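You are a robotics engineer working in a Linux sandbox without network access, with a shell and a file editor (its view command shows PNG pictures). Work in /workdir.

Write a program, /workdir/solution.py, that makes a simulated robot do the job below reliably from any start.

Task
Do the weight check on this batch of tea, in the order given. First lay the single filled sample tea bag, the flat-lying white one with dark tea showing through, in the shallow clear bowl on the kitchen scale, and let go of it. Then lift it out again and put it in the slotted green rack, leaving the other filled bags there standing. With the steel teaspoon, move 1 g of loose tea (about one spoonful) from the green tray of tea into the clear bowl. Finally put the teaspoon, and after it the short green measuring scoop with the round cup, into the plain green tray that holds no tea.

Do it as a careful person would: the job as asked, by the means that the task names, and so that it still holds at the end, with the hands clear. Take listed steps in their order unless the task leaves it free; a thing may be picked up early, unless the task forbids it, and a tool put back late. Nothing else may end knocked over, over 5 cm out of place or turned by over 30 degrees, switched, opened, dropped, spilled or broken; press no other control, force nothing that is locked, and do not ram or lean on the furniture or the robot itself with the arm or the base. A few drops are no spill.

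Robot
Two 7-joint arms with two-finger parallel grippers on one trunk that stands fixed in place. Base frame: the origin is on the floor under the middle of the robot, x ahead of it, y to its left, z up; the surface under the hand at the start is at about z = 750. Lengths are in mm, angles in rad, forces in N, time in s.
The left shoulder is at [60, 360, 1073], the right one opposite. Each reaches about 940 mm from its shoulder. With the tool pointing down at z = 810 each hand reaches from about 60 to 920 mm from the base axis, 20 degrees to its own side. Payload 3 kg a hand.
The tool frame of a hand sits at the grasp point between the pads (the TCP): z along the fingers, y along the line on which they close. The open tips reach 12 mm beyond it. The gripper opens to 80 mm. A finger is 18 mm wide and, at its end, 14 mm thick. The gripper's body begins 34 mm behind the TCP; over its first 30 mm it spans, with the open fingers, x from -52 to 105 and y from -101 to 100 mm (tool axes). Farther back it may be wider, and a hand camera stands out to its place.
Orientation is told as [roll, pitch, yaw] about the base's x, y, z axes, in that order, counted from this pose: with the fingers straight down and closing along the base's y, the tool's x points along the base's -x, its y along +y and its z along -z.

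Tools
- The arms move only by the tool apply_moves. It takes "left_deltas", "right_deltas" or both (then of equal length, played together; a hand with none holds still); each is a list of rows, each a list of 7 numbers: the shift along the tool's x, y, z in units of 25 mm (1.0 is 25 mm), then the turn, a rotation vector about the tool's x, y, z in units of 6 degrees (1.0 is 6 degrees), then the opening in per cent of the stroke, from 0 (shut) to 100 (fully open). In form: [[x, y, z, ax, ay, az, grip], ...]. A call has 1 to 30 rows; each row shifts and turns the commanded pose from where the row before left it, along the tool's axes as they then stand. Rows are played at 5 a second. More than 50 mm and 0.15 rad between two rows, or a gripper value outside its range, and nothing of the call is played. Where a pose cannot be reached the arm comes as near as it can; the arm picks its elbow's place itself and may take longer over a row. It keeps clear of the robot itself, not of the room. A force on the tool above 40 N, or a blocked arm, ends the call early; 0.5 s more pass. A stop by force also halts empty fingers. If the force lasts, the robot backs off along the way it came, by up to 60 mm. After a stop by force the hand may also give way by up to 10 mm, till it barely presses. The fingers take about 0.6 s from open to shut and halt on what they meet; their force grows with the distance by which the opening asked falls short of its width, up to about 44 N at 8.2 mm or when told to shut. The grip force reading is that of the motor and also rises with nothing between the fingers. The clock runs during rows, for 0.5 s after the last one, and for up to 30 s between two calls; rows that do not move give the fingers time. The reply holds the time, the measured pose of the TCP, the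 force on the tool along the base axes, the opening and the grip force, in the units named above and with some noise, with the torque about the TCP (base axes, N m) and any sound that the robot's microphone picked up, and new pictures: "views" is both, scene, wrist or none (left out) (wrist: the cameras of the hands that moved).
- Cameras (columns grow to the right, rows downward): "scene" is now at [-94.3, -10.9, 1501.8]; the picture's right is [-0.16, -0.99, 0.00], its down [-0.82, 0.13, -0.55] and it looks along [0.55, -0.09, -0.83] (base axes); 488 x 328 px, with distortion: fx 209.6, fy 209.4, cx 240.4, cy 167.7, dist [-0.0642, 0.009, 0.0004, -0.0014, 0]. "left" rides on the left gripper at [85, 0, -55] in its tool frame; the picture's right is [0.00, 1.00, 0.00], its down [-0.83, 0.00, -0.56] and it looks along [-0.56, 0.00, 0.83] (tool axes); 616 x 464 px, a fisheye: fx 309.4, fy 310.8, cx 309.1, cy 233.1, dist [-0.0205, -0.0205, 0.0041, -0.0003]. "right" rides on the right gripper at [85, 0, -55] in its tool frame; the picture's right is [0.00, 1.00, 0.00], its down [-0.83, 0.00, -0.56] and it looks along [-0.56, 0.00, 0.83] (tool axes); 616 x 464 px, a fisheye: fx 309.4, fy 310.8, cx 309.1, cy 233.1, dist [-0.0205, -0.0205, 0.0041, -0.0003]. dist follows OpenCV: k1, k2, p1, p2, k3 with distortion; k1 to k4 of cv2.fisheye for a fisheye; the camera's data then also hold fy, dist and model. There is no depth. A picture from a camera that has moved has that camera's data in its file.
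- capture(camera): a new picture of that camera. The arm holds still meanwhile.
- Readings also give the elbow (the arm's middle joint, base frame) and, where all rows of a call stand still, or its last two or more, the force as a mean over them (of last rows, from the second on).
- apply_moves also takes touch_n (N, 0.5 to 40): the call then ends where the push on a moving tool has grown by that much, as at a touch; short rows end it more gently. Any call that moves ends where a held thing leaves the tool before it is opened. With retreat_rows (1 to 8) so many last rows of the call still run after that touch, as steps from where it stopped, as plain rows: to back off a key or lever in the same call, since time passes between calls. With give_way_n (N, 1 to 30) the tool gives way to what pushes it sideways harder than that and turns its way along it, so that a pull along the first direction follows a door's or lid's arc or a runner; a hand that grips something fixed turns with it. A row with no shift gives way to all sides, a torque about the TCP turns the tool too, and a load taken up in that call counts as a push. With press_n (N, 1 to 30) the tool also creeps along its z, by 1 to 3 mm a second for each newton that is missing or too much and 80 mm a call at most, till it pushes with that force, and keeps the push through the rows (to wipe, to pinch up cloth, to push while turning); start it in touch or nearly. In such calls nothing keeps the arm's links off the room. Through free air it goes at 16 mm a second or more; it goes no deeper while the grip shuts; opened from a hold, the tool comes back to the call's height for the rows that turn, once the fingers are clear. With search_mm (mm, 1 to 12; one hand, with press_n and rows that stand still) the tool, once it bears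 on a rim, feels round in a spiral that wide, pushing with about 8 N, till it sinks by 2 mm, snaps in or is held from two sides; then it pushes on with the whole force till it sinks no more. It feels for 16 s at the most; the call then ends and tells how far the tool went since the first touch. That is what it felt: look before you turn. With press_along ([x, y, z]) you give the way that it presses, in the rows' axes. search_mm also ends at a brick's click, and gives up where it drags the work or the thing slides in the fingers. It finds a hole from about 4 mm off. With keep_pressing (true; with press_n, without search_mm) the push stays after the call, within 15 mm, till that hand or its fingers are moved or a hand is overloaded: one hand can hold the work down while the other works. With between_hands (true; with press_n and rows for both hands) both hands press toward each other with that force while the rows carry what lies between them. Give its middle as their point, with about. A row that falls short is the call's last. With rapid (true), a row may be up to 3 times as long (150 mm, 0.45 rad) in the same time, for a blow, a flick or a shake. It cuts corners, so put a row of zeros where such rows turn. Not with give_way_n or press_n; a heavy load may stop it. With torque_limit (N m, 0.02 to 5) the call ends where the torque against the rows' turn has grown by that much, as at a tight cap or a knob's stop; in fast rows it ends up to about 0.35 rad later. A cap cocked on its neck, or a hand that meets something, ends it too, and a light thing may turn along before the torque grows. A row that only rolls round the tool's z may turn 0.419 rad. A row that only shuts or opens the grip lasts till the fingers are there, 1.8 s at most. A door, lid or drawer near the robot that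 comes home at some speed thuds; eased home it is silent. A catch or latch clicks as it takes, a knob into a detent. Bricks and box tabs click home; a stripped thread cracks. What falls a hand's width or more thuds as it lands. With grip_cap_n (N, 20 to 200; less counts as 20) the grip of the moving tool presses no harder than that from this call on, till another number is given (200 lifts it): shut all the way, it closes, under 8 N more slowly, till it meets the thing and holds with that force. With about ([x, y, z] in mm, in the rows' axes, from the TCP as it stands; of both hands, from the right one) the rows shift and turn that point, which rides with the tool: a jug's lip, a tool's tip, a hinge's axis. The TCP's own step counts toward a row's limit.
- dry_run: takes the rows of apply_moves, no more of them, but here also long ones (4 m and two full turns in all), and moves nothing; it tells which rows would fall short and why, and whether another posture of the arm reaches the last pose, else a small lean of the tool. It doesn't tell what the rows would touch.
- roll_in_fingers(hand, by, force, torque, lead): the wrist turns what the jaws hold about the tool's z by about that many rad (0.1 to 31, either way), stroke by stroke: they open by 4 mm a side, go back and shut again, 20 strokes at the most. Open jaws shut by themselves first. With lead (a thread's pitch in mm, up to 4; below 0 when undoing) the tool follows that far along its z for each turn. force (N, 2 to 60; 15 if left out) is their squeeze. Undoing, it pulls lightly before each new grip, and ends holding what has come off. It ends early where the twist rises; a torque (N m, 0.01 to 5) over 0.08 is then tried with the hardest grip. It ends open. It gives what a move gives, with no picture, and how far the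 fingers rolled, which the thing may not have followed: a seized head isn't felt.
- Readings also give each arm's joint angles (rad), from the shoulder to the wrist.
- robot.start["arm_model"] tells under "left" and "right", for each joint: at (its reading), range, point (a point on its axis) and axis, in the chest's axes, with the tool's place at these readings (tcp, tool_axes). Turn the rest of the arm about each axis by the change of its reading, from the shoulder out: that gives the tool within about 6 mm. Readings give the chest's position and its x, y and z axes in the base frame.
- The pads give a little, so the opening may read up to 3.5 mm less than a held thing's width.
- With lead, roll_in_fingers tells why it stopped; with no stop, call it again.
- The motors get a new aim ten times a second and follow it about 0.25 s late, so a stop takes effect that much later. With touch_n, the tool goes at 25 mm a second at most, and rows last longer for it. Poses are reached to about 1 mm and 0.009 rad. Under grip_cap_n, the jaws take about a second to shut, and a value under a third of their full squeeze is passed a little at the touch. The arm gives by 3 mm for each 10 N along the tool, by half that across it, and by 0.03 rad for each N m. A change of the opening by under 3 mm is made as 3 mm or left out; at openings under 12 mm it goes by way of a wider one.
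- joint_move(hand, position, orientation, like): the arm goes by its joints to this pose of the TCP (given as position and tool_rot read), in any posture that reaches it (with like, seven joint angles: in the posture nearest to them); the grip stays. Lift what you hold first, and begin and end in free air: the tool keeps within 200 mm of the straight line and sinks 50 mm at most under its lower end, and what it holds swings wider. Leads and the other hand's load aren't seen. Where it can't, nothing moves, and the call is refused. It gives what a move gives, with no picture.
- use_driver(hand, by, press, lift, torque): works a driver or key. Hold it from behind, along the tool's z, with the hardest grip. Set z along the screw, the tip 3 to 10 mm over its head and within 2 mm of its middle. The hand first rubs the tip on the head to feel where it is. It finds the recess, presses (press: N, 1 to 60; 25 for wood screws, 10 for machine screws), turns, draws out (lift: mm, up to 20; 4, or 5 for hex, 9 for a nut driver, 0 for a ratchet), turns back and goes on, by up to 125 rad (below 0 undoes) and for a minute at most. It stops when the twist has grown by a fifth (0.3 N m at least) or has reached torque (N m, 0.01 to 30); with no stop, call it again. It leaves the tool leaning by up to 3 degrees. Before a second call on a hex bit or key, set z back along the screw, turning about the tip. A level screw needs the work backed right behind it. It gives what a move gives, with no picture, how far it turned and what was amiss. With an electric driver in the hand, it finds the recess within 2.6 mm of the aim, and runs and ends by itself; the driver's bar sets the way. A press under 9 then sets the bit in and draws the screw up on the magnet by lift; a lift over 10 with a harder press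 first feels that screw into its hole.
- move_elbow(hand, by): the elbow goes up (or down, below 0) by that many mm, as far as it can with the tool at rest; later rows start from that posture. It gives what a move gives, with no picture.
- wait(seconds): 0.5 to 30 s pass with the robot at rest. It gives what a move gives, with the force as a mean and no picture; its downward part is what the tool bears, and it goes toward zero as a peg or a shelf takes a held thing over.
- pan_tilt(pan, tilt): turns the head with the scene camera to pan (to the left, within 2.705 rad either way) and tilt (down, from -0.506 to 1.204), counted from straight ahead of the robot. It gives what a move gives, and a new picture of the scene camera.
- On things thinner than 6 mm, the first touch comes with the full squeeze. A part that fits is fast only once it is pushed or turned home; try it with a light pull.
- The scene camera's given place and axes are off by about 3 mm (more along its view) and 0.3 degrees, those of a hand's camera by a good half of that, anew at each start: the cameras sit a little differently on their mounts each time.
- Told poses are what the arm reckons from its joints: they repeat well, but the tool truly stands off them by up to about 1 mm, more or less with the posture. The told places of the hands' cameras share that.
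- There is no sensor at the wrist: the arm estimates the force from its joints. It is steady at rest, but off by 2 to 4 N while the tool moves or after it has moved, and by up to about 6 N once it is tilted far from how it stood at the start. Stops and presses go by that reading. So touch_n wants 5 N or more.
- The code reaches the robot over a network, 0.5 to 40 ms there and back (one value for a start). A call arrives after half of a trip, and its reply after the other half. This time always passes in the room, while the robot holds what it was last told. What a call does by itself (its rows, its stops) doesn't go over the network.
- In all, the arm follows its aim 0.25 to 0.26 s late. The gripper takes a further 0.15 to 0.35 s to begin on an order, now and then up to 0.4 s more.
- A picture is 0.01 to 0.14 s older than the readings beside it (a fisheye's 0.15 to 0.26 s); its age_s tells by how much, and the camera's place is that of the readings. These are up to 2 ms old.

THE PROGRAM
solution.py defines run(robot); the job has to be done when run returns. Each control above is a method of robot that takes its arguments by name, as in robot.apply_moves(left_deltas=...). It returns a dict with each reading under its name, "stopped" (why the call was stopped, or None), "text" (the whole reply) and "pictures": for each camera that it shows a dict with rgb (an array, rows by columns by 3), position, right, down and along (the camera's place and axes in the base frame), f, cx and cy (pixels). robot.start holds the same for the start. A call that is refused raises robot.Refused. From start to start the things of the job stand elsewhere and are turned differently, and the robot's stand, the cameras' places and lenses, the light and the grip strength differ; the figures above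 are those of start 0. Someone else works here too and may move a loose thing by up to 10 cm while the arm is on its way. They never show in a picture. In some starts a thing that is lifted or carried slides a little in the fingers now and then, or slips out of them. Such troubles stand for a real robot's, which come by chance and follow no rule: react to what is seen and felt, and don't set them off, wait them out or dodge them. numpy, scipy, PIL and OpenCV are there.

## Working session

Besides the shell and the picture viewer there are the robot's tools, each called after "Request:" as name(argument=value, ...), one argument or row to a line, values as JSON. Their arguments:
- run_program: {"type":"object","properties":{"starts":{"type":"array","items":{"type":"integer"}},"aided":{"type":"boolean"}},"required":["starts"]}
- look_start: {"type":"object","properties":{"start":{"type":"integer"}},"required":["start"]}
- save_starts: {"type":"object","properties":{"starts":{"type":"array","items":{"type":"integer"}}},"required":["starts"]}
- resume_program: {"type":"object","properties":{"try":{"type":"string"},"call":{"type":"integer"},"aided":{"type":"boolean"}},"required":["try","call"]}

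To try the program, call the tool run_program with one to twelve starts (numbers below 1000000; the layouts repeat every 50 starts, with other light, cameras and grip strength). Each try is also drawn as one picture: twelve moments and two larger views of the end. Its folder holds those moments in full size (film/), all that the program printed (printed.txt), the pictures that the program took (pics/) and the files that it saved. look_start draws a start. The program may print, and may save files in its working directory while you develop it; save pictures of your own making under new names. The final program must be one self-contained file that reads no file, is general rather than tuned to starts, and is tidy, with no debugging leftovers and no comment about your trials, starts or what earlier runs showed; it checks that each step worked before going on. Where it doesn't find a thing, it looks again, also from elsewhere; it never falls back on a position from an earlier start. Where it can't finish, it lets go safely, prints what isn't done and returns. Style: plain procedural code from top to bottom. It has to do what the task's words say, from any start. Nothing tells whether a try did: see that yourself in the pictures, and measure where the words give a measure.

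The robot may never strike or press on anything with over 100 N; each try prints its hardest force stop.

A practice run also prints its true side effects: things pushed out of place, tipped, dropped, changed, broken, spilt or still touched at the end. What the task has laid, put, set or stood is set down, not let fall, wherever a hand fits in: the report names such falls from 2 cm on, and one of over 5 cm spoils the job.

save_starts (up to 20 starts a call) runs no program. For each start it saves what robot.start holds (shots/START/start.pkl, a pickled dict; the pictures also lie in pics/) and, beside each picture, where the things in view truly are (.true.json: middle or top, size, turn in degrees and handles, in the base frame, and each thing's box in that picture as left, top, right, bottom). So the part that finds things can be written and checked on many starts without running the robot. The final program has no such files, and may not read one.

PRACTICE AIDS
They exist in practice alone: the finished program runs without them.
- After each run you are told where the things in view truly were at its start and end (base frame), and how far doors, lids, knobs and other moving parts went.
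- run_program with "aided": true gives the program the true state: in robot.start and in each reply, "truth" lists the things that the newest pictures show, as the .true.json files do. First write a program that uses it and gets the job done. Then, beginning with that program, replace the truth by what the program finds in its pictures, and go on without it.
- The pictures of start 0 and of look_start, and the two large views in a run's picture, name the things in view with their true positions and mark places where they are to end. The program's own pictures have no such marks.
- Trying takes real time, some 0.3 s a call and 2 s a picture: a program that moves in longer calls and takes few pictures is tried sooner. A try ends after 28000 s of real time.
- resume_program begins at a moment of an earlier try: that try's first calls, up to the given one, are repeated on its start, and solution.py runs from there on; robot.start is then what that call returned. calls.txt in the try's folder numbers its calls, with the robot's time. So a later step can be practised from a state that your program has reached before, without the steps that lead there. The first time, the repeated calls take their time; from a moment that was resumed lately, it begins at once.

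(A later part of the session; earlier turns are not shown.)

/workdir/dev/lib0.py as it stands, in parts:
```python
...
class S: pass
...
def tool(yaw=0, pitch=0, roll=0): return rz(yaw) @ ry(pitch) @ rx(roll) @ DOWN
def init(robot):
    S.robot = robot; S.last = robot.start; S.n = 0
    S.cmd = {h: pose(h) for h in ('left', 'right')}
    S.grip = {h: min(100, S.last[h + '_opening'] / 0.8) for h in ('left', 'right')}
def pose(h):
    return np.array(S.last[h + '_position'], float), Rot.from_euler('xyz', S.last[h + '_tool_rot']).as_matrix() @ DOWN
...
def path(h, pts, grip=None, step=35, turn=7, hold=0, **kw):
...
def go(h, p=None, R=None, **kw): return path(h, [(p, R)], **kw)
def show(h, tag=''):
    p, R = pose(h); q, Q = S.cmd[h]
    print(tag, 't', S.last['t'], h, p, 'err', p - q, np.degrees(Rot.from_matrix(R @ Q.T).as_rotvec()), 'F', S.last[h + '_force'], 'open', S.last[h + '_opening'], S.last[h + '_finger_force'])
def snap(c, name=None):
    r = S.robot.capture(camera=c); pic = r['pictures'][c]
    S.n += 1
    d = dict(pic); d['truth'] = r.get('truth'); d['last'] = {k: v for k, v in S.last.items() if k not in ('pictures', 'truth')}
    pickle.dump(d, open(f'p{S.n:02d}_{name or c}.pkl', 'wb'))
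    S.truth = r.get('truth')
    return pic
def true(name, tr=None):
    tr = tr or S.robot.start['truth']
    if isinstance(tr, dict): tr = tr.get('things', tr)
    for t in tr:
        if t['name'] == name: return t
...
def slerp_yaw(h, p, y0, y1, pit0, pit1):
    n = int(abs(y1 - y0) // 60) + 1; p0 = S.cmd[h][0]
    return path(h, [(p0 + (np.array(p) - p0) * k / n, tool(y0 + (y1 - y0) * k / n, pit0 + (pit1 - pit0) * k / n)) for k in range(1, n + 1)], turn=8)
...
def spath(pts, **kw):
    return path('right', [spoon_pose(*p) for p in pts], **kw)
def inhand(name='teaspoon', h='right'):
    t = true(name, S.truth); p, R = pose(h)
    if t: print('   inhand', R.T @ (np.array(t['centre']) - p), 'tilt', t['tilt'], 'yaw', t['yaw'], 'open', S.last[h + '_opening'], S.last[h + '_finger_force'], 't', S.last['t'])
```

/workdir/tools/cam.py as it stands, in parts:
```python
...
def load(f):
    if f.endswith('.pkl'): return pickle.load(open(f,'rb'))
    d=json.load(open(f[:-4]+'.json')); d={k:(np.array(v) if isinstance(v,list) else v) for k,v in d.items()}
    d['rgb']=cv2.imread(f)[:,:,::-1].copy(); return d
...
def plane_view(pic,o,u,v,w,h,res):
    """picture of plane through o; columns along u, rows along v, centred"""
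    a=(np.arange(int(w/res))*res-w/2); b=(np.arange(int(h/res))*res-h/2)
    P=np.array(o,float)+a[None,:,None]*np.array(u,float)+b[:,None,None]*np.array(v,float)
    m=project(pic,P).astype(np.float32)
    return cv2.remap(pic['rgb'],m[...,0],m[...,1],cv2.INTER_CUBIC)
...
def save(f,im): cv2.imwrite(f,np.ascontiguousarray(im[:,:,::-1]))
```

View /workdir/view/a.png

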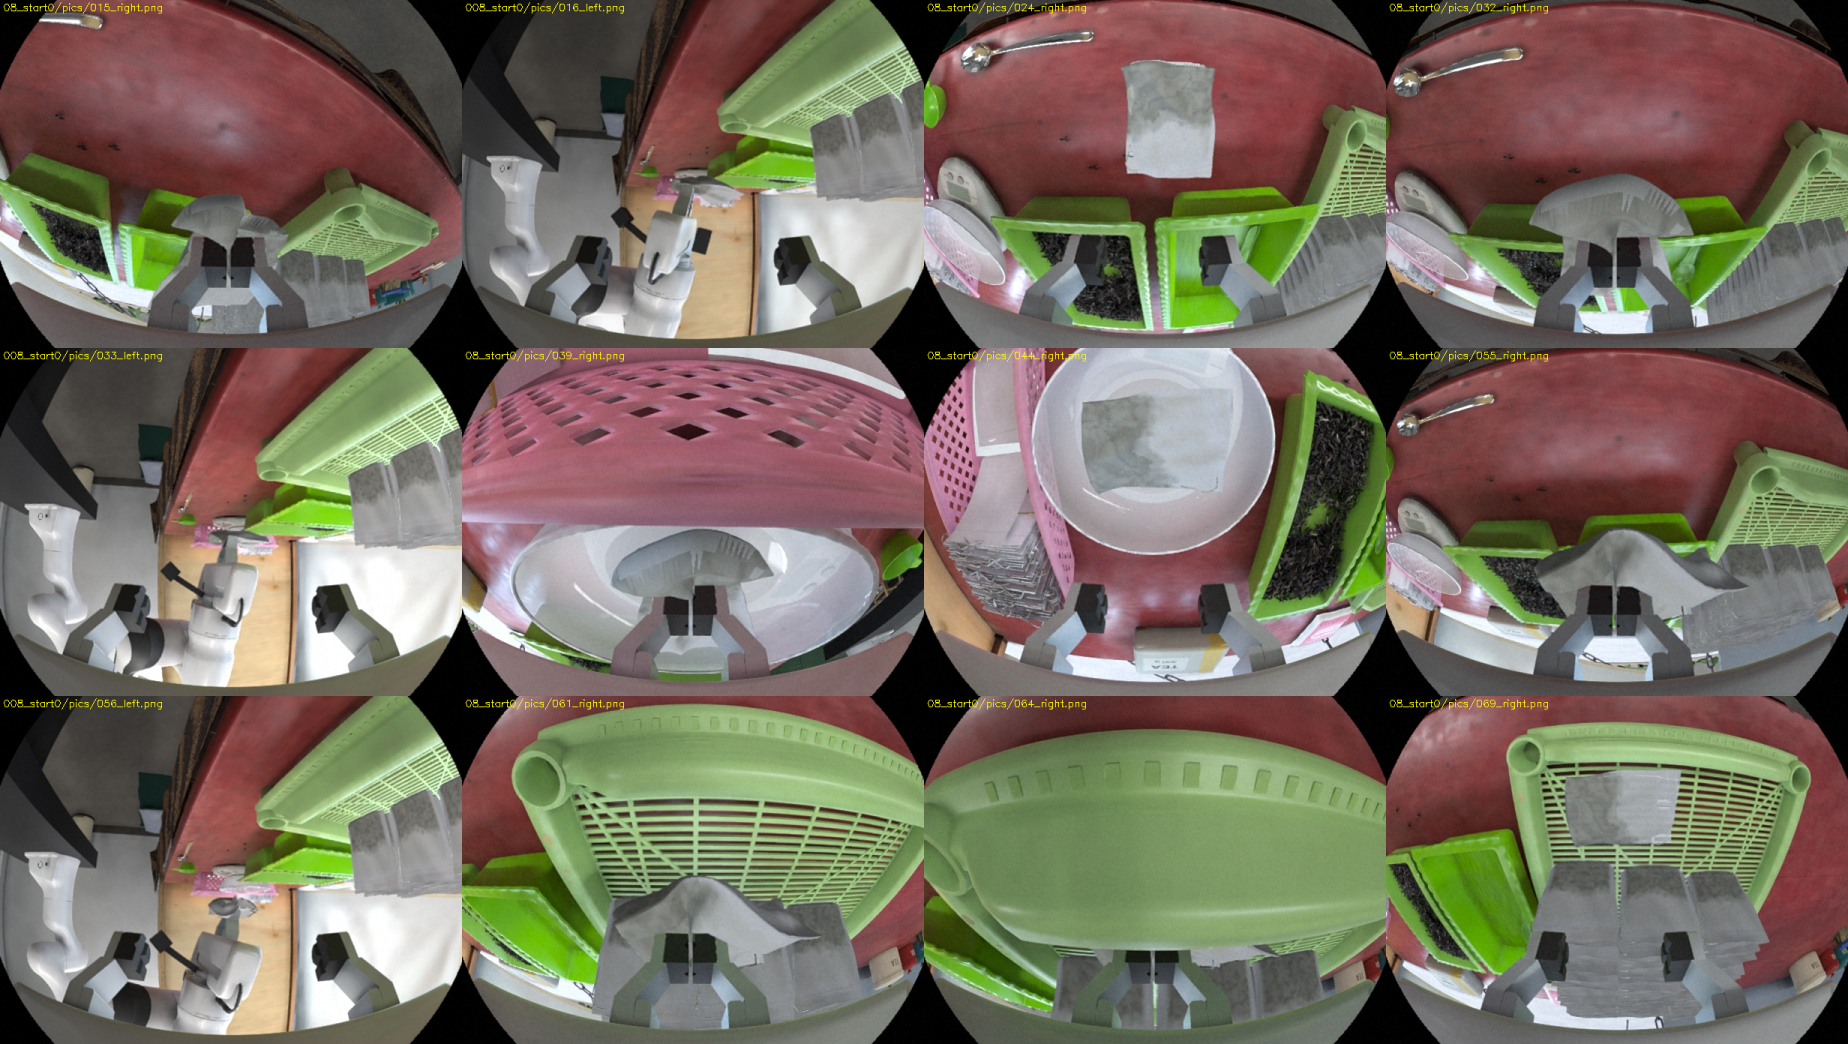

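```bash
cd /workdir
cat > dev/e8.py <<'E'
def run(robot):
    init(robot)
    go('left', [560, 200, 1030], tool(0, 20)); snap('left', 'surveyL')
    go('left', [400, 480, 1080], tool(0))
    go('right', [580, -330, 1030], tool(0, 20)); snap('right', 'surveyR')
    go('right', [580, -50, 1030], tool(0, 20)); snap('right', 'surveyM')
    tt = true('tea tray', S.truth); bw = true('weighing bowl', S.truth); tx, ty = tt['centre'][:2]; bx, by = bw['centre'][:2]
    sp = true('teaspoon', S.truth); c = np.array(sp['centre']); a = np.radians(sp['yaw']); u = np.array([np.cos(a), np.sin(a), 0])
    g = c - 15 * u; g[2] = 750 + 16
    yaw = sp['yaw'] + 180
    if yaw > 260: yaw -= 360
    R = tool(yaw, T)
    slerp_yaw('right', g + [0, 0, 100], 0, yaw, 20, T); go('right', g + [0, 0, 70], grip=30); snap('right', 'hover')
    go('right', g + [0, 0, 5], R, step=20); snap('right', 'low')
    go('right', g - [0, 0, 5], R, touch_n=5, step=2); show('right', 'touch')
    p, _ = pose('right'); go('right', p + [0, 0, 1.5], R)
    go('right', None, None, grip=0); go('right', None, None, hold=3); show('right', 'shut'); snap('right', 'gripped')
    go('right', g + [0, 0, 110], R); snap('right', 'lift'); inhand()
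    slerp_yaw('right', [tx - 270, ty, 870], yaw, 182, T, T); snap('right', 'meas'); inhand()
    view = ([bx + 20, by + 70, 850], 2, -3)
    spath([view]); snap('right', 'empty')
    for k, (y, x1, z) in enumerate([(0, 88, 772), (-32, 84, 774)]):
        y += ty
        spath([([tx + 33, y, 865], 2, 0), ([tx + 33, y, 810], 2, 20)]); snap('right', 'tea')
        spath([([tx + 33, y, z], 2, 20)], step=15); 
        spath([([tx + x1, y + 1, z], 2, 12), ([tx + x1 + 3, y + 1, 805], 2, 0), ([tx + x1, y + 1, 865], 2, 0)], step=8, turn=3)
        spath([view], step=25); snap('right', 'over'); inhand()
        for i, a in enumerate((24, 28, 31, 34, 37, 40, 44, 50)):
            px, py = bx + (12 if k else -18), by - 25 + 6 * i
            spath([([px + 8, py, 845], 2, 0), ([px, py, 809], 2, 22), ([px, py, 805], 2, a)], step=20, turn=6, hold=3)
            spath([([px, py, 809], 2, 22), ([px + 8, py, 845], 2, 0), view], step=25, turn=7); snap('right', 'after%d' % a)
        inhand()
E
cat dev/lib0.py dev/e8.py > solution.py
```

```text
(no output)
```

Request:
run_program(
  starts=[1,4],
  aided=true,
)

```text
start 1: the program ran to its end; ended at 143 s after 83 calls; force stops 0; side effects: teaspoon is still touched; picture: runs/009_start1/film.png
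truly, at the start (base frame, mm): sample tea bag middle [590.0, 117.0, 757.0], turned -90.0 degrees; weighing bowl middle [729.0, -264.0, 801.0], turned -90.0 degrees; slotted rack middle [801.0, 315.0, 781.0], turned -90.0 degrees; teaspoon middle [552.0, -93.0, 757.0], turned -29.0 degrees; tea tray middle [802.0, -80.0, 780.0], turned -89.0 degrees; bright green tray middle [791.0, 86.0, 780.0], turned -87.0 degrees; measuring scoop middle [542.0, -210.0, 763.0], turned -22.0 degrees; filled tea bag middle [703.0, 223.0, 825.0], turned -89.0 degrees; filled tea bag middle [723.0, 223.0, 825.0], turned -90.0 degrees; tare button middle [639.0, -251.0, 772.0], slid to -0.0 (shut 0.0, open 2.0); filled tea bag middle [740.0, 223.0, 824.0], turned -89.0 degrees; power button middle [645.0, -231.0, 772.0], slid to -0.0 (shut 0.0, open 2.0); filled tea bag middle [757.0, 222.0, 826.0], turned -90.0 degrees; filled tea bag middle [710.0, 299.0, 825.0], turned -89.0 degrees; empty tea bag middle [677.0, -407.0, 758.0]; empty tea bag middle [676.0, -402.0, 756.0]
truly, at the end (base frame, mm): sample tea bag middle [590.0, 117.0, 757.0], turned -90.0 degrees; weighing bowl middle [729.0, -264.0, 801.0], turned -90.0 degrees; slotted rack middle [801.0, 315.0, 781.0], turned -90.0 degrees; teaspoon middle [681.0, -198.0, 843.0], turned 2.0 degrees; tea tray middle [802.0, -80.0, 780.0], turned -89.0 degrees; bright green tray middle [791.0, 86.0, 780.0], turned -87.0 degrees; measuring scoop middle [542.0, -210.0, 763.0], turned -22.0 degrees; power button middle [645.0, -231.0, 772.0], slid to -0.0 (shut 0.0, open 2.0); tare button middle [639.0, -251.0, 772.0], slid to -0.0 (shut 0.0, open 2.0); kitchen scale middle [706.0, -258.0, 766.0], turned -105.0 degrees; empty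 tea bag middle [676.0, -402.0, 756.0]; empty tea bag middle [677.0, -407.0, 758.0]; empty tea bag middle [667.0, -408.0, 754.0]; empty tea bag middle [687.0, -416.0, 757.0]; pink basket middle [747.0, -413.0, 786.0], turned -91.0 degrees; empty tea bag middle [766.0, -416.0, 797.0]
truly, parts that move: tare button slides from 0 (shut) to 2 (open) mm: -0 at the start, -0 to -0 on the way, -0 at the end; power button slides from 0 (shut) to 2 (open) mm: -0 at the start, -0 to -0 on the way, -0 at the end
STOP stopped in row 5 (right hand): the force on the tool changed by as much as was asked; the commanded pose now lies on the row's line, as far along as the tool got
touch t 17.6 right [539.6 -85.2 764.8] err [0. 0. 0.] [0. 0. 0.] F [-1.2, 2.2, -1.7] open 29.9 0.1
shut t 20.8 right [539.3 -85.6 766.1] err [-0.3 -0.4 -0.2] [ 0.3 -0.   0.2] F [-0.6, 1.8, -0.7] open 5.9 27.1
   inhand [10.7  0.  13.2] tilt 3 yaw -29.0 open 5.9 27.0 t 22.2
   inhand [10.5 -0.1 13.2] tilt 3 yaw 2.0 open 5.9 26.9 t 23.5
   inhand [10.1  0.6 13.2] tilt 4 yaw 2.0 open 5.9 27.5 t 35.1
   inhand [11.7  0.  14. ] tilt 4 yaw 2.0 open 5.9 26.5 t 84.5
   inhand [12.6  0.8 14.5] tilt 4 yaw 2.0 open 5.9 26.7 t 93.9
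   inhand [13.6  0.3 14.8] tilt 4 yaw 2.0 open 6.0 26.9 t 142.7

start 4: the program ran to its end; ended at 139 s after 83 calls; force stops 0; side effects: teaspoon is still touched; picture: runs/009_start4/film.png
truly, at the start (base frame, mm): sample tea bag middle [540.0, 17.0, 757.0], turned -90.0 degrees; weighing bowl middle [679.0, -364.0, 801.0], turned -90.0 degrees; slotted rack middle [751.0, 215.0, 781.0], turned -90.0 degrees; teaspoon middle [505.0, -115.0, 757.0], turned 3.0 degrees; tea tray middle [752.0, -180.0, 780.0], turned -88.0 degrees; bright green tray middle [741.0, -14.0, 780.0], turned -87.0 degrees; measuring scoop middle [479.0, -360.0, 763.0], turned 37.0 degrees; filled tea bag middle [653.0, 123.0, 825.0], turned -89.0 degrees; filled tea bag middle [673.0, 124.0, 825.0], turned -90.0 degrees; filled tea bag middle [660.0, 200.0, 825.0], turned -89.0 degrees; filled tea bag middle [690.0, 123.0, 824.0], turned -89.0 degrees; filled tea bag middle [677.0, 199.0, 826.0], turned -91.0 degrees; filled tea bag middle [707.0, 122.0, 826.0], turned -90.0 degrees; filled tea bag middle [697.0, 199.0, 824.0], turned -89.0 degrees; filled tea bag middle [728.0, 123.0, 825.0], turned -91.0 degrees; filled tea bag middle [715.0, 197.0, 825.0], turned -89.0 degrees
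truly, at the end (base frame, mm): sample tea bag middle [540.0, 17.0, 757.0], turned -90.0 degrees; weighing bowl middle [679.0, -364.0, 801.0], turned -90.0 degrees; slotted rack middle [751.0, 215.0, 781.0], turned -90.0 degrees; teaspoon middle [632.0, -297.0, 843.0], turned 1.0 degrees; tea tray middle [752.0, -180.0, 780.0], turned -88.0 degrees; bright green tray middle [741.0, -14.0, 780.0], turned -87.0 degrees; measuring scoop middle [479.0, -360.0, 763.0], turned 37.0 degrees; power button middle [595.0, -331.0, 772.0], slid to -0.0 (shut 0.0, open 2.0); tare button middle [589.0, -351.0, 772.0], slid to -0.0 (shut 0.0, open 2.0); kitchen scale middle [656.0, -358.0, 766.0], turned -105.0 degrees; empty tea bag middle [626.0, -502.0, 756.0]; empty tea bag middle [627.0, -506.0, 758.0]; empty tea bag middle [617.0, -508.0, 754.0]; empty tea bag middle [637.0, -516.0, 757.0]; pink basket middle [697.0, -512.0, 786.0], turned -91.0 degrees; empty tea bag middle [716.0, -515.0, 797.0]
truly, parts that move: tare button slides from 0 (shut) to 2 (open) mm: -0 at the start, -0 to -0 on the way, -0 at the end; power button slides from 0 (shut) to 2 (open) mm: -0 at the start, -0 to -0 on the way, -0 at the end
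STOP stopped in row 5 (right hand): the force on the tool changed by as much as was asked; the commanded pose now lies on the row's line, as far along as the tool got
touch t 17.1 right [ 490.2 -115.9  764.8] err [0. 0. 0.] [0. 0. 0.] F [-0.9, -0.8, 1.1] open 29.4 0.1
shut t 20.3 right [ 489.9 -115.7  766.2] err [-0.3  0.2 -0.1] [0.1 0.3 0.2] F [-1.7, 0.1, 0.6] open 5.9 33.6
   inhand [10.9  0.3 13.6] tilt 0 yaw 3.0 open 5.9 33.9 t 21.7
   inhand [11.1  0.2 14.1] tilt 0 yaw 2.0 open 5.9 34.3 t 22.7
   inhand [11.5  0.3 13.6] tilt 3 yaw 2.0 open 5.9 34.0 t 34.2
   inhand [13.   0.4 14.9] tilt 3 yaw 2.0 open 5.9 33.7 t 82.5
   inhand [12.4  0.1 14.9] tilt 3 yaw 2.0 open 5.9 34.2 t 91.9
   inhand [14.  -0.2 15. ] tilt 3 yaw 1.0 open 5.9 34.2 t 139.2
```

```bash
cd /workdir; cat > /tmp/a.py <<'E'
import sys; sys.path.insert(0,'tools')
from cam import *
import glob
rows=[]
for r in sys.argv[1:]:
  for f in sorted(glob.glob(r+'/p*.pkl')):
    p=load(f)
    if 'over.pkl' in f and 'hover' not in f: rows.append([cv2.resize(p['rgb'][50:250,209:409],None,fx=1,fy=1,interpolation=cv2.INTER_CUBIC)])
    if 'after' in f:
        c=[t for t in p['truth'] if t['name']=='weighing bowl'][0]['centre']
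        rows[-1].append(plane_view(p,[c[0],c[1],786],[0,-1,0],[-1,0,0],120,120,.6))
save('view/a.png',np.vstack([np.hstack(r) for r in rows]))
E
python3 /tmp/a.py runs/009_start1 runs/009_start4
```

```text
(no output)
```

View /workdir/view/a.png

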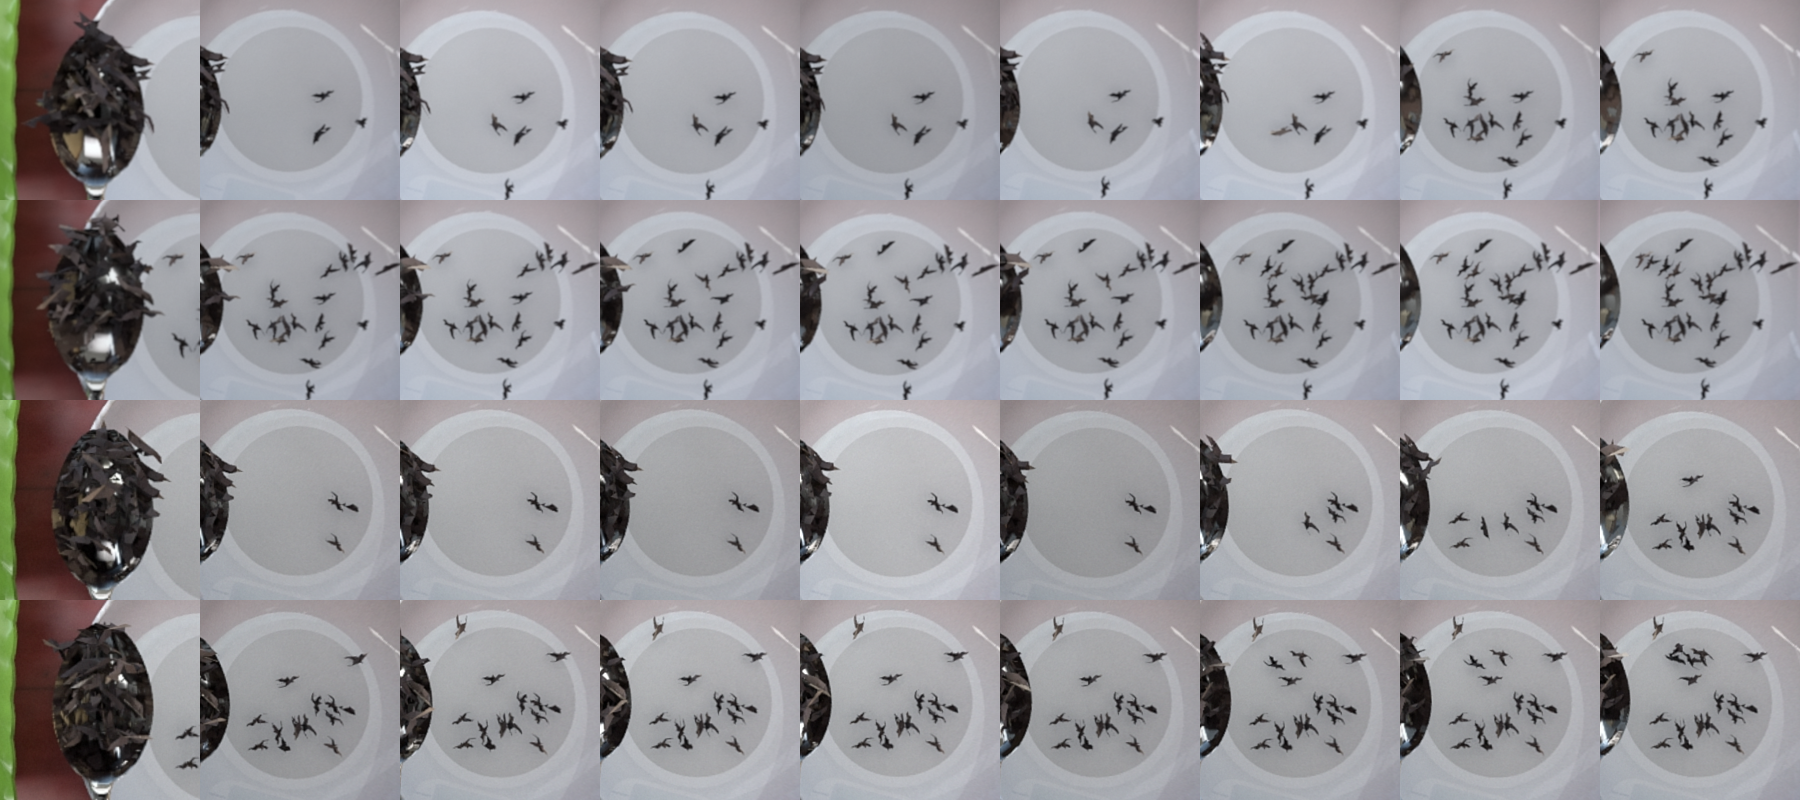

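```bash
cd /workdir
cat > dev/e9.py <<'E'
def run(robot):
    init(robot)
    go('left', [560, 230, 1030], tool(0, 20)); snap('left', 'surveyL')
    go('left', [400, 480, 1080], tool(0))
    go('right', [580, -380, 1030], tool(0, 20)); snap('right', 'surveyR')
    go('right', [580, -50, 1030], tool(0, 20)); snap('right', 'surveyM')
    g = lambda n: np.array((true(n, S.truth) or true(n))['centre'])
    tt, pt, bw, bag, sp, sc = [g(n) for n in ('tea tray', 'bright green tray', 'weighing bowl', 'sample tea bag', 'teaspoon', 'measuring scoop')]
    go('right', [bag[0] + 10, bag[1], 880], tool(0, 0)); snap('right', 'bag')
    go('right', [bag[0] + 20, bag[1] + 110, 940], tool(0, 0)); snap('right', 'rack')
    go('right', [pt[0] - 60, pt[1], 940], tool(0, -5)); snap('right', 'plain')
    go('right', [tt[0] - 40, tt[1], 940], tool(0, 0)); snap('right', 'tea')
    go('right', [bw[0] + 20, bw[1], 920], tool(0, 0)); snap('right', 'bowl')
    go('right', [sc[0] + 20, sc[1], 870], tool(0, 10)); snap('right', 'scoop')
    go('right', [sp[0] + 20, sp[1], 870], tool(0, 10)); snap('right', 'spoon')
E
cat dev/lib0.py dev/e9.py > solution.py
```

```text
(no output)
```

Request:
run_program(
  starts=[2,3,5,7,8,12,14,18],
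  aided=true,
)

```text
start 2: the program ran to its end; ended at 20 s after 21 calls; force stops 0; side effects: none; picture: runs/010_start2/film.png
truly, at the start (base frame, mm): sample tea bag middle [590.0, 67.0, 757.0], turned -90.0 degrees; weighing bowl middle [729.0, -314.0, 801.0], turned -90.0 degrees; slotted rack middle [801.0, 265.0, 781.0], turned -90.0 degrees; teaspoon middle [551.0, -95.0, 757.0], turned 163.0 degrees; tea tray middle [802.0, -130.0, 780.0], turned -89.0 degrees; bright green tray middle [791.0, 36.0, 780.0], turned -87.0 degrees; measuring scoop middle [526.0, -337.0, 763.0], turned 128.0 degrees; tare button middle [639.0, -301.0, 772.0], slid to -0.0 (shut 0.0, open 2.0); power button middle [645.0, -281.0, 772.0], slid to -0.0 (shut 0.0, open 2.0); kitchen scale middle [706.0, -308.0, 766.0], turned -105.0 degrees; filled tea bag middle [703.0, 173.0, 825.0], turned -89.0 degrees; filled tea bag middle [723.0, 173.0, 825.0], turned -90.0 degrees; empty tea bag middle [766.0, -466.0, 797.0]; filled tea bag middle [710.0, 249.0, 825.0], turned -89.0 degrees; empty tea bag middle [676.0, -452.0, 756.0]; filled tea bag middle [740.0, 173.0, 824.0], turned -89.0 degrees
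truly, at the end (base frame, mm): sample tea bag middle [590.0, 67.0, 757.0], turned -90.0 degrees; weighing bowl middle [729.0, -314.0, 801.0], turned -90.0 degrees; slotted rack middle [801.0, 265.0, 781.0], turned -90.0 degrees; teaspoon middle [551.0, -95.0, 757.0], turned 163.0 degrees; tea tray middle [802.0, -130.0, 780.0], turned -89.0 degrees; bright green tray middle [791.0, 36.0, 780.0], turned -87.0 degrees; measuring scoop middle [526.0, -337.0, 763.0], turned 128.0 degrees; power button middle [645.0, -281.0, 772.0], slid to -0.0 (shut 0.0, open 2.0); tare button middle [639.0, -301.0, 772.0], slid to -0.0 (shut 0.0, open 2.0); kitchen scale middle [706.0, -308.0, 766.0], turned -105.0 degrees; filled tea bag middle [703.0, 173.0, 825.0], turned -89.0 degrees; filled tea bag middle [723.0, 173.0, 825.0], turned -90.0 degrees; green spoon middle [800.0, 75.0, 762.0], turned 0.0 degrees; filled tea bag middle [740.0, 173.0, 824.0], turned -89.0 degrees; filled tea bag middle [757.0, 172.0, 826.0], turned -90.0 degrees; filled tea bag middle [778.0, 173.0, 825.0], turned -91.0 degrees
truly, parts that move: tare button slides from 0 (shut) to 2 (open) mm: -0 at the start, -0 to -0 on the way, -0 at the end; power button slides from 0 (shut) to 2 (open) mm: -0 at the start, -0 to -0 on the way, -0 at the end

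start 3: the program ran to its end; ended at 21 s after 21 calls; force stops 0; side effects: none; picture: runs/010_start3/film.png
truly, at the start (base frame, mm): sample tea bag middle [490.0, 67.0, 757.0], turned -90.0 degrees; weighing bowl middle [629.0, -314.0, 801.0], turned -90.0 degrees; slotted rack middle [701.0, 265.0, 781.0], turned -90.0 degrees; teaspoon middle [432.0, -69.0, 757.0], turned 101.0 degrees; tea tray middle [702.0, -130.0, 780.0], turned -88.0 degrees; bright green tray middle [691.0, 36.0, 780.0], turned -87.0 degrees; measuring scoop middle [461.0, -320.0, 763.0], turned 92.0 degrees; filled tea bag middle [603.0, 173.0, 825.0], turned -89.0 degrees; filled tea bag middle [623.0, 174.0, 825.0], turned -90.0 degrees; filled tea bag middle [640.0, 173.0, 824.0], turned -89.0 degrees; filled tea bag middle [657.0, 172.0, 826.0], turned -90.0 degrees; filled tea bag middle [610.0, 250.0, 825.0], turned -89.0 degrees; filled tea bag middle [678.0, 173.0, 825.0], turned -91.0 degrees; filled tea bag middle [627.0, 249.0, 826.0], turned -91.0 degrees; filled tea bag middle [695.0, 173.0, 825.0], turned -90.0 degrees; filled tea bag middle [647.0, 249.0, 824.0], turned -89.0 degrees
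truly, at the end (base frame, mm): sample tea bag middle [490.0, 67.0, 757.0], turned -90.0 degrees; weighing bowl middle [629.0, -314.0, 801.0], turned -90.0 degrees; slotted rack middle [701.0, 265.0, 781.0], turned -90.0 degrees; teaspoon middle [432.0, -69.0, 757.0], turned 101.0 degrees; tea tray middle [702.0, -130.0, 780.0], turned -88.0 degrees; bright green tray middle [691.0, 36.0, 780.0], turned -87.0 degrees; measuring scoop middle [461.0, -320.0, 763.0], turned 92.0 degrees; power button middle [545.0, -281.0, 772.0], slid to -0.0 (shut 0.0, open 2.0); tare button middle [539.0, -301.0, 772.0], slid to -0.0 (shut 0.0, open 2.0); filled tea bag middle [603.0, 173.0, 825.0], turned -89.0 degrees; filled tea bag middle [623.0, 174.0, 825.0], turned -90.0 degrees; kitchen scale middle [606.0, -308.0, 766.0], turned -105.0 degrees; filled tea bag middle [640.0, 173.0, 824.0], turned -89.0 degrees; green spoon middle [700.0, 75.0, 762.0], turned 0.0 degrees; filled tea bag middle [657.0, 172.0, 826.0], turned -90.0 degrees; filled tea bag middle [678.0, 173.0, 825.0], turned -91.0 degrees
truly, parts that move: tare button slides from 0 (shut) to 2 (open) mm: -0 at the start, -0 to -0 on the way, -0 at the end; power button slides from 0 (shut) to 2 (open) mm: -0 at the start, -0 to -0 on the way, -0 at the end

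start 5: the program ran to its end; ended at 21 s after 21 calls; force stops 0; side effects: none; picture: runs/010_start5/film.png
truly, at the start (base frame, mm): sample tea bag middle [590.0, 17.0, 757.0], turned -90.0 degrees; weighing bowl middle [729.0, -364.0, 801.0], turned -90.0 degrees; slotted rack middle [801.0, 215.0, 781.0], turned -90.0 degrees; teaspoon middle [552.0, -153.0, 757.0], turned 122.0 degrees; tea tray middle [802.0, -180.0, 780.0], turned -88.0 degrees; bright green tray middle [791.0, -14.0, 780.0], turned -87.0 degrees; measuring scoop middle [524.0, -446.0, 763.0], turned -120.0 degrees; filled tea bag middle [703.0, 123.0, 825.0], turned -89.0 degrees; filled tea bag middle [723.0, 124.0, 825.0], turned -90.0 degrees; filled tea bag middle [740.0, 123.0, 824.0], turned -89.0 degrees; filled tea bag middle [710.0, 200.0, 825.0], turned -89.0 degrees; filled tea bag middle [757.0, 122.0, 826.0], turned -90.0 degrees; filled tea bag middle [727.0, 199.0, 826.0], turned -91.0 degrees; filled tea bag middle [747.0, 199.0, 824.0], turned -89.0 degrees; filled tea bag middle [778.0, 123.0, 825.0], turned -91.0 degrees; filled tea bag middle [765.0, 197.0, 825.0], turned -89.0 degrees
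truly, at the end (base frame, mm): sample tea bag middle [590.0, 17.0, 757.0], turned -90.0 degrees; weighing bowl middle [729.0, -364.0, 801.0], turned -90.0 degrees; slotted rack middle [801.0, 215.0, 781.0], turned -90.0 degrees; teaspoon middle [552.0, -153.0, 757.0], turned 122.0 degrees; tea tray middle [802.0, -180.0, 780.0], turned -88.0 degrees; bright green tray middle [791.0, -14.0, 780.0], turned -87.0 degrees; measuring scoop middle [524.0, -446.0, 763.0], turned -120.0 degrees; power button middle [645.0, -331.0, 772.0], slid to -0.0 (shut 0.0, open 2.0); tare button middle [639.0, -351.0, 772.0], slid to -0.0 (shut 0.0, open 2.0); kitchen scale middle [706.0, -358.0, 766.0], turned -105.0 degrees; filled tea bag middle [703.0, 123.0, 825.0], turned -89.0 degrees; green spoon middle [800.0, 25.0, 762.0], turned 0.0 degrees; filled tea bag middle [723.0, 124.0, 825.0], turned -90.0 degrees; filled tea bag middle [740.0, 123.0, 824.0], turned -89.0 degrees; filled tea bag middle [757.0, 122.0, 826.0], turned -90.0 degrees; filled tea bag middle [778.0, 123.0, 825.0], turned -91.0 degrees
truly, parts that move: tare button slides from 0 (shut) to 2 (open) mm: -0 at the start, -0 to -0 on the way, -0 at the end; power button slides from 0 (shut) to 2 (open) mm: -0 at the start, -0 to -0 on the way, -0 at the end

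start 7: the program ran to its end; ended at 20 s after 21 calls; force stops 0; side effects: none; picture: runs/010_start7/film.png
truly, at the start (base frame, mm): sample tea bag middle [490.0, 67.0, 757.0], turned -90.0 degrees; weighing bowl middle [629.0, -314.0, 801.0], turned -90.0 degrees; slotted rack middle [701.0, 265.0, 781.0], turned -90.0 degrees; teaspoon middle [504.0, -53.0, 757.0], turned 88.0 degrees; tea tray middle [702.0, -130.0, 780.0], turned -88.0 degrees; bright green tray middle [691.0, 36.0, 780.0], turned -87.0 degrees; measuring scoop middle [451.0, -335.0, 763.0], turned 69.0 degrees; filled tea bag middle [640.0, 173.0, 824.0], turned -89.0 degrees; filled tea bag middle [657.0, 172.0, 826.0], turned -90.0 degrees; filled tea bag middle [623.0, 174.0, 825.0], turned -90.0 degrees; filled tea bag middle [678.0, 173.0, 825.0], turned -91.0 degrees; filled tea bag middle [603.0, 173.0, 825.0], turned -89.0 degrees; filled tea bag middle [695.0, 173.0, 825.0], turned -90.0 degrees; filled tea bag middle [647.0, 249.0, 824.0], turned -89.0 degrees; filled tea bag middle [627.0, 249.0, 826.0], turned -91.0 degrees; filled tea bag middle [717.0, 174.0, 824.0], turned -91.0 degrees
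truly, at the end (base frame, mm): sample tea bag middle [490.0, 67.0, 757.0], turned -90.0 degrees; weighing bowl middle [629.0, -314.0, 801.0], turned -90.0 degrees; slotted rack middle [701.0, 265.0, 781.0], turned -90.0 degrees; teaspoon middle [504.0, -53.0, 757.0], turned 88.0 degrees; tea tray middle [702.0, -130.0, 780.0], turned -88.0 degrees; bright green tray middle [691.0, 36.0, 780.0], turned -87.0 degrees; measuring scoop middle [451.0, -335.0, 763.0], turned 69.0 degrees; power button middle [545.0, -281.0, 772.0], slid to -0.0 (shut 0.0, open 2.0); filled tea bag middle [603.0, 173.0, 825.0], turned -89.0 degrees; green spoon middle [700.0, 75.0, 762.0], turned 0.0 degrees; filled tea bag middle [623.0, 174.0, 825.0], turned -90.0 degrees; filled tea bag middle [640.0, 173.0, 824.0], turned -89.0 degrees; tare button middle [539.0, -301.0, 772.0], slid to -0.0 (shut 0.0, open 2.0); filled tea bag middle [657.0, 172.0, 826.0], turned -90.0 degrees; filled tea bag middle [678.0, 173.0, 825.0], turned -91.0 degrees; kitchen scale middle [606.0, -308.0, 766.0], turned -105.0 degrees
truly, parts that move: tare button slides from 0 (shut) to 2 (open) mm: -0 at the start, -0 to -0 on the way, -0 at the end; power button slides from 0 (shut) to 2 (open) mm: -0 at the start, -0 to -0 on the way, -0 at the end

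start 8: the program ran to its end; ended at 19 s after 21 calls; force stops 0; side effects: none; picture: runs/010_start8/film.png
truly, at the start (base frame, mm): sample tea bag middle [540.0, 67.0, 757.0], turned -90.0 degrees; weighing bowl middle [679.0, -314.0, 801.0], turned -90.0 degrees; slotted rack middle [751.0, 265.0, 781.0], turned -90.0 degrees; teaspoon middle [510.0, -243.0, 757.0], turned 92.0 degrees; tea tray middle [752.0, -130.0, 780.0], turned -89.0 degrees; bright green tray middle [741.0, 36.0, 780.0], turned -87.0 degrees; measuring scoop middle [485.0, -387.0, 763.0], turned -99.0 degrees; tare button middle [589.0, -301.0, 772.0], slid to -0.0 (shut 0.0, open 2.0); empty tea bag middle [716.0, -466.0, 797.0]; power button middle [595.0, -281.0, 772.0], slid to -0.0 (shut 0.0, open 2.0); empty tea bag middle [627.0, -457.0, 758.0]; empty tea bag middle [626.0, -452.0, 756.0]; empty tea bag middle [617.0, -458.0, 754.0]; pink basket middle [697.0, -463.0, 786.0], turned -91.0 degrees; empty tea bag middle [626.0, -463.0, 755.0]; empty tea bag middle [637.0, -466.0, 757.0]
truly, at the end (base frame, mm): sample tea bag middle [540.0, 67.0, 757.0], turned -90.0 degrees; weighing bowl middle [679.0, -314.0, 801.0], turned -90.0 degrees; slotted rack middle [751.0, 265.0, 781.0], turned -90.0 degrees; teaspoon middle [510.0, -243.0, 757.0], turned 92.0 degrees; tea tray middle [752.0, -130.0, 780.0], turned -89.0 degrees; bright green tray middle [741.0, 36.0, 780.0], turned -87.0 degrees; measuring scoop middle [485.0, -387.0, 763.0], turned -99.0 degrees; power button middle [595.0, -281.0, 772.0], slid to -0.0 (shut 0.0, open 2.0); tare button middle [589.0, -301.0, 772.0], slid to -0.0 (shut 0.0, open 2.0); kitchen scale middle [656.0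, -308.0, 766.0], turned -105.0 degrees; empty tea bag middle [626.0, -452.0, 756.0]; empty tea bag middle [627.0, -457.0, 758.0]; empty tea bag middle [637.0, -466.0, 757.0]; pink basket middle [697.0, -463.0, 786.0], turned -91.0 degrees; empty tea bag middle [716.0, -466.0, 797.0]; bag bundle middle [745.0, -464.0, 798.0], turned -91.0 degrees
truly, parts that move: tare button slides from 0 (shut) to 2 (open) mm: -0 at the start, -0 to -0 on the way, -0 at the end; power button slides from 0 (shut) to 2 (open) mm: -0 at the start, -0 to -0 on the way, -0 at the end

start 12: the program ran to its end; ended at 22 s after 21 calls; force stops 0; side effects: none; picture: runs/010_start12/film.png
truly, at the start (base frame, mm): sample tea bag middle [590.0, 67.0, 757.0], turned -90.0 degrees; weighing bowl middle [729.0, -314.0, 801.0], turned -90.0 degrees; slotted rack middle [801.0, 265.0, 781.0], turned -90.0 degrees; teaspoon middle [582.0, -112.0, 757.0], turned -76.0 degrees; tea tray middle [802.0, -130.0, 780.0], turned -88.0 degrees; bright green tray middle [791.0, 36.0, 780.0], turned -87.0 degrees; measuring scoop middle [541.0, -479.0, 763.0], turned 101.0 degrees; tare button middle [639.0, -301.0, 772.0], slid to -0.0 (shut 0.0, open 2.0); power button middle [645.0, -281.0, 772.0], slid to -0.0 (shut 0.0, open 2.0); filled tea bag middle [703.0, 173.0, 825.0], turned -89.0 degrees; filled tea bag middle [723.0, 174.0, 825.0], turned -90.0 degrees; filled tea bag middle [710.0, 250.0, 825.0], turned -89.0 degrees; filled tea bag middle [740.0, 173.0, 824.0], turned -89.0 degrees; filled tea bag middle [727.0, 249.0, 826.0], turned -91.0 degrees; filled tea bag middle [757.0, 172.0, 826.0], turned -90.0 degrees; empty tea bag middle [676.0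, -452.0, 756.0]
truly, at the end (base frame, mm): sample tea bag middle [590.0, 67.0, 757.0], turned -90.0 degrees; weighing bowl middle [729.0, -314.0, 801.0], turned -90.0 degrees; slotted rack middle [801.0, 265.0, 781.0], turned -90.0 degrees; teaspoon middle [582.0, -112.0, 757.0], turned -76.0 degrees; tea tray middle [802.0, -130.0, 780.0], turned -88.0 degrees; bright green tray middle [791.0, 36.0, 780.0], turned -87.0 degrees; measuring scoop middle [541.0, -479.0, 763.0], turned 101.0 degrees; power button middle [645.0, -281.0, 772.0], slid to -0.0 (shut 0.0, open 2.0); tare button middle [639.0, -301.0, 772.0], slid to -0.0 (shut 0.0, open 2.0); kitchen scale middle [706.0, -308.0, 766.0], turned -105.0 degrees; green spoon middle [800.0, 75.0, 762.0], turned 0.0 degrees; filled tea bag middle [703.0, 173.0, 825.0], turned -89.0 degrees; filled tea bag middle [723.0, 174.0, 825.0], turned -90.0 degrees; filled tea bag middle [740.0, 173.0, 824.0], turned -89.0 degrees; filled tea bag middle [757.0, 172.0, 826.0], turned -90.0 degrees; filled tea bag middle [778.0, 173.0, 825.0], turned -91.0 degrees
truly, parts that move: tare button slides from 0 (shut) to 2 (open) mm: -0 at the start, -0 to -0 on the way, -0 at the end; power button slides from 0 (shut) to 2 (open) mm: -0 at the start, -0 to -0 on the way, -0 at the end

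start 14: the program ran to its end; ended at 21 s after 21 calls; force stops 0; side effects: none; picture: runs/010_start14/film.png
truly, at the start (base frame, mm): sample tea bag middle [490.0, 117.0, 757.0], turned -90.0 degrees; weighing bowl middle [629.0, -264.0, 801.0], turned -90.0 degrees; slotted rack middle [701.0, 315.0, 781.0], turned -90.0 degrees; teaspoon middle [450.0, -13.0, 757.0], turned 143.0 degrees; tea tray middle [702.0, -80.0, 780.0], turned -88.0 degrees; bright green tray middle [691.0, 86.0, 780.0], turned -87.0 degrees; measuring scoop middle [446.0, -210.0, 763.0], turned 175.0 degrees; tare button middle [539.0, -251.0, 772.0], slid to -0.0 (shut 0.0, open 2.0); power button middle [545.0, -231.0, 772.0], slid to -0.0 (shut 0.0, open 2.0); kitchen scale middle [606.0, -258.0, 766.0], turned -105.0 degrees; filled tea bag middle [657.0, 222.0, 826.0], turned -90.0 degrees; filled tea bag middle [678.0, 223.0, 825.0], turned -91.0 degrees; filled tea bag middle [640.0, 223.0, 824.0], turned -89.0 degrees; filled tea bag middle [695.0, 223.0, 825.0], turned -90.0 degrees; filled tea bag middle [623.0, 224.0, 825.0], turned -90.0 degrees; filled tea bag middle [717.0, 224.0, 824.0], turned -91.0 degrees
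truly, at the end (base frame, mm): sample tea bag middle [490.0, 117.0, 757.0], turned -90.0 degrees; weighing bowl middle [629.0, -264.0, 801.0], turned -90.0 degrees; slotted rack middle [701.0, 315.0, 781.0], turned -90.0 degrees; teaspoon middle [450.0, -13.0, 757.0], turned 143.0 degrees; tea tray middle [702.0, -80.0, 780.0], turned -88.0 degrees; bright green tray middle [691.0, 86.0, 780.0], turned -87.0 degrees; measuring scoop middle [446.0, -210.0, 763.0], turned 175.0 degrees; power button middle [545.0, -231.0, 772.0], slid to -0.0 (shut 0.0, open 2.0); tare button middle [539.0, -251.0, 772.0], slid to -0.0 (shut 0.0, open 2.0); filled tea bag middle [603.0, 223.0, 825.0], turned -89.0 degrees; filled tea bag middle [623.0, 224.0, 825.0], turned -90.0 degrees; filled tea bag middle [640.0, 223.0, 824.0], turned -89.0 degrees; green spoon middle [700.0, 125.0, 762.0], turned 0.0 degrees; kitchen scale middle [606.0, -258.0, 766.0], turned -105.0 degrees; filled tea bag middle [657.0, 222.0, 826.0], turned -90.0 degrees; filled tea bag middle [678.0, 223.0, 825.0], turned -91.0 degrees
truly, parts that move: tare button slides from 0 (shut) to 2 (open) mm: -0 at the start, -0 to -0 on the way, -0 at the end; power button slides from 0 (shut) to 2 (open) mm: -0 at the start, -0 to -0 on the way, -0 at the end

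start 18: the program ran to its end; ended at 21 s after 21 calls; force stops 0; side effects: none; picture: runs/010_start18/film.png
truly, at the start (base frame, mm): sample tea bag middle [490.0, 17.0, 757.0], turned -90.0 degrees; weighing bowl middle [629.0, -364.0, 801.0], turned -90.0 degrees; slotted rack middle [701.0, 215.0, 781.0], turned -90.0 degrees; teaspoon middle [443.0, -277.0, 757.0], turned -104.0 degrees; tea tray middle [702.0, -180.0, 780.0], turned -88.0 degrees; bright green tray middle [691.0, -14.0, 780.0], turned -87.0 degrees; measuring scoop middle [439.0, -522.0, 763.0], turned -66.0 degrees; filled tea bag middle [603.0, 123.0, 825.0], turned -89.0 degrees; filled tea bag middle [623.0, 124.0, 825.0], turned -90.0 degrees; tare button middle [539.0, -351.0, 772.0], slid to -0.0 (shut 0.0, open 2.0); power button middle [545.0, -331.0, 772.0], slid to -0.0 (shut 0.0, open 2.0); filled tea bag middle [640.0, 123.0, 824.0], turned -89.0 degrees; filled tea bag middle [610.0, 200.0, 825.0], turned -89.0 degrees; kitchen scale middle [606.0, -358.0, 766.0], turned -105.0 degrees; filled tea bag middle [657.0, 122.0, 826.0], turned -90.0 degrees; filled tea bag middle [627.0, 199.0, 826.0], turned -91.0 degrees
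truly, at the end (base frame, mm): sample tea bag middle [490.0, 17.0, 757.0], turned -90.0 degrees; weighing bowl middle [629.0, -364.0, 801.0], turned -90.0 degrees; slotted rack middle [701.0, 215.0, 781.0], turned -90.0 degrees; teaspoon middle [443.0, -277.0, 757.0], turned -104.0 degrees; tea tray middle [702.0, -180.0, 780.0], turned -88.0 degrees; bright green tray middle [691.0, -14.0, 780.0], turned -87.0 degrees; measuring scoop middle [439.0, -522.0, 763.0], turned -66.0 degrees; power button middle [545.0, -331.0, 772.0], slid to -0.0 (shut 0.0, open 2.0); tare button middle [539.0, -351.0, 772.0], slid to -0.0 (shut 0.0, open 2.0); kitchen scale middle [606.0, -358.0, 766.0], turned -105.0 degrees; empty tea bag middle [576.0, -502.0, 756.0]; empty tea bag middle [577.0, -506.0, 758.0]; empty tea bag middle [587.0, -516.0, 757.0]; pink basket middle [647.0, -512.0, 786.0], turned -91.0 degrees; empty tea bag middle [666.0, -515.0, 797.0]; bag bundle middle [695.0, -514.0, 798.0], turned -91.0 degrees
truly, parts that move: tare button slides from 0 (shut) to 2 (open) mm: -0 at the start, -0 to -0 on the way, -0 at the end; power button slides from 0 (shut) to 2 (open) mm: -0 at the start, -0 to -0 on the way, -0 at the end
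```

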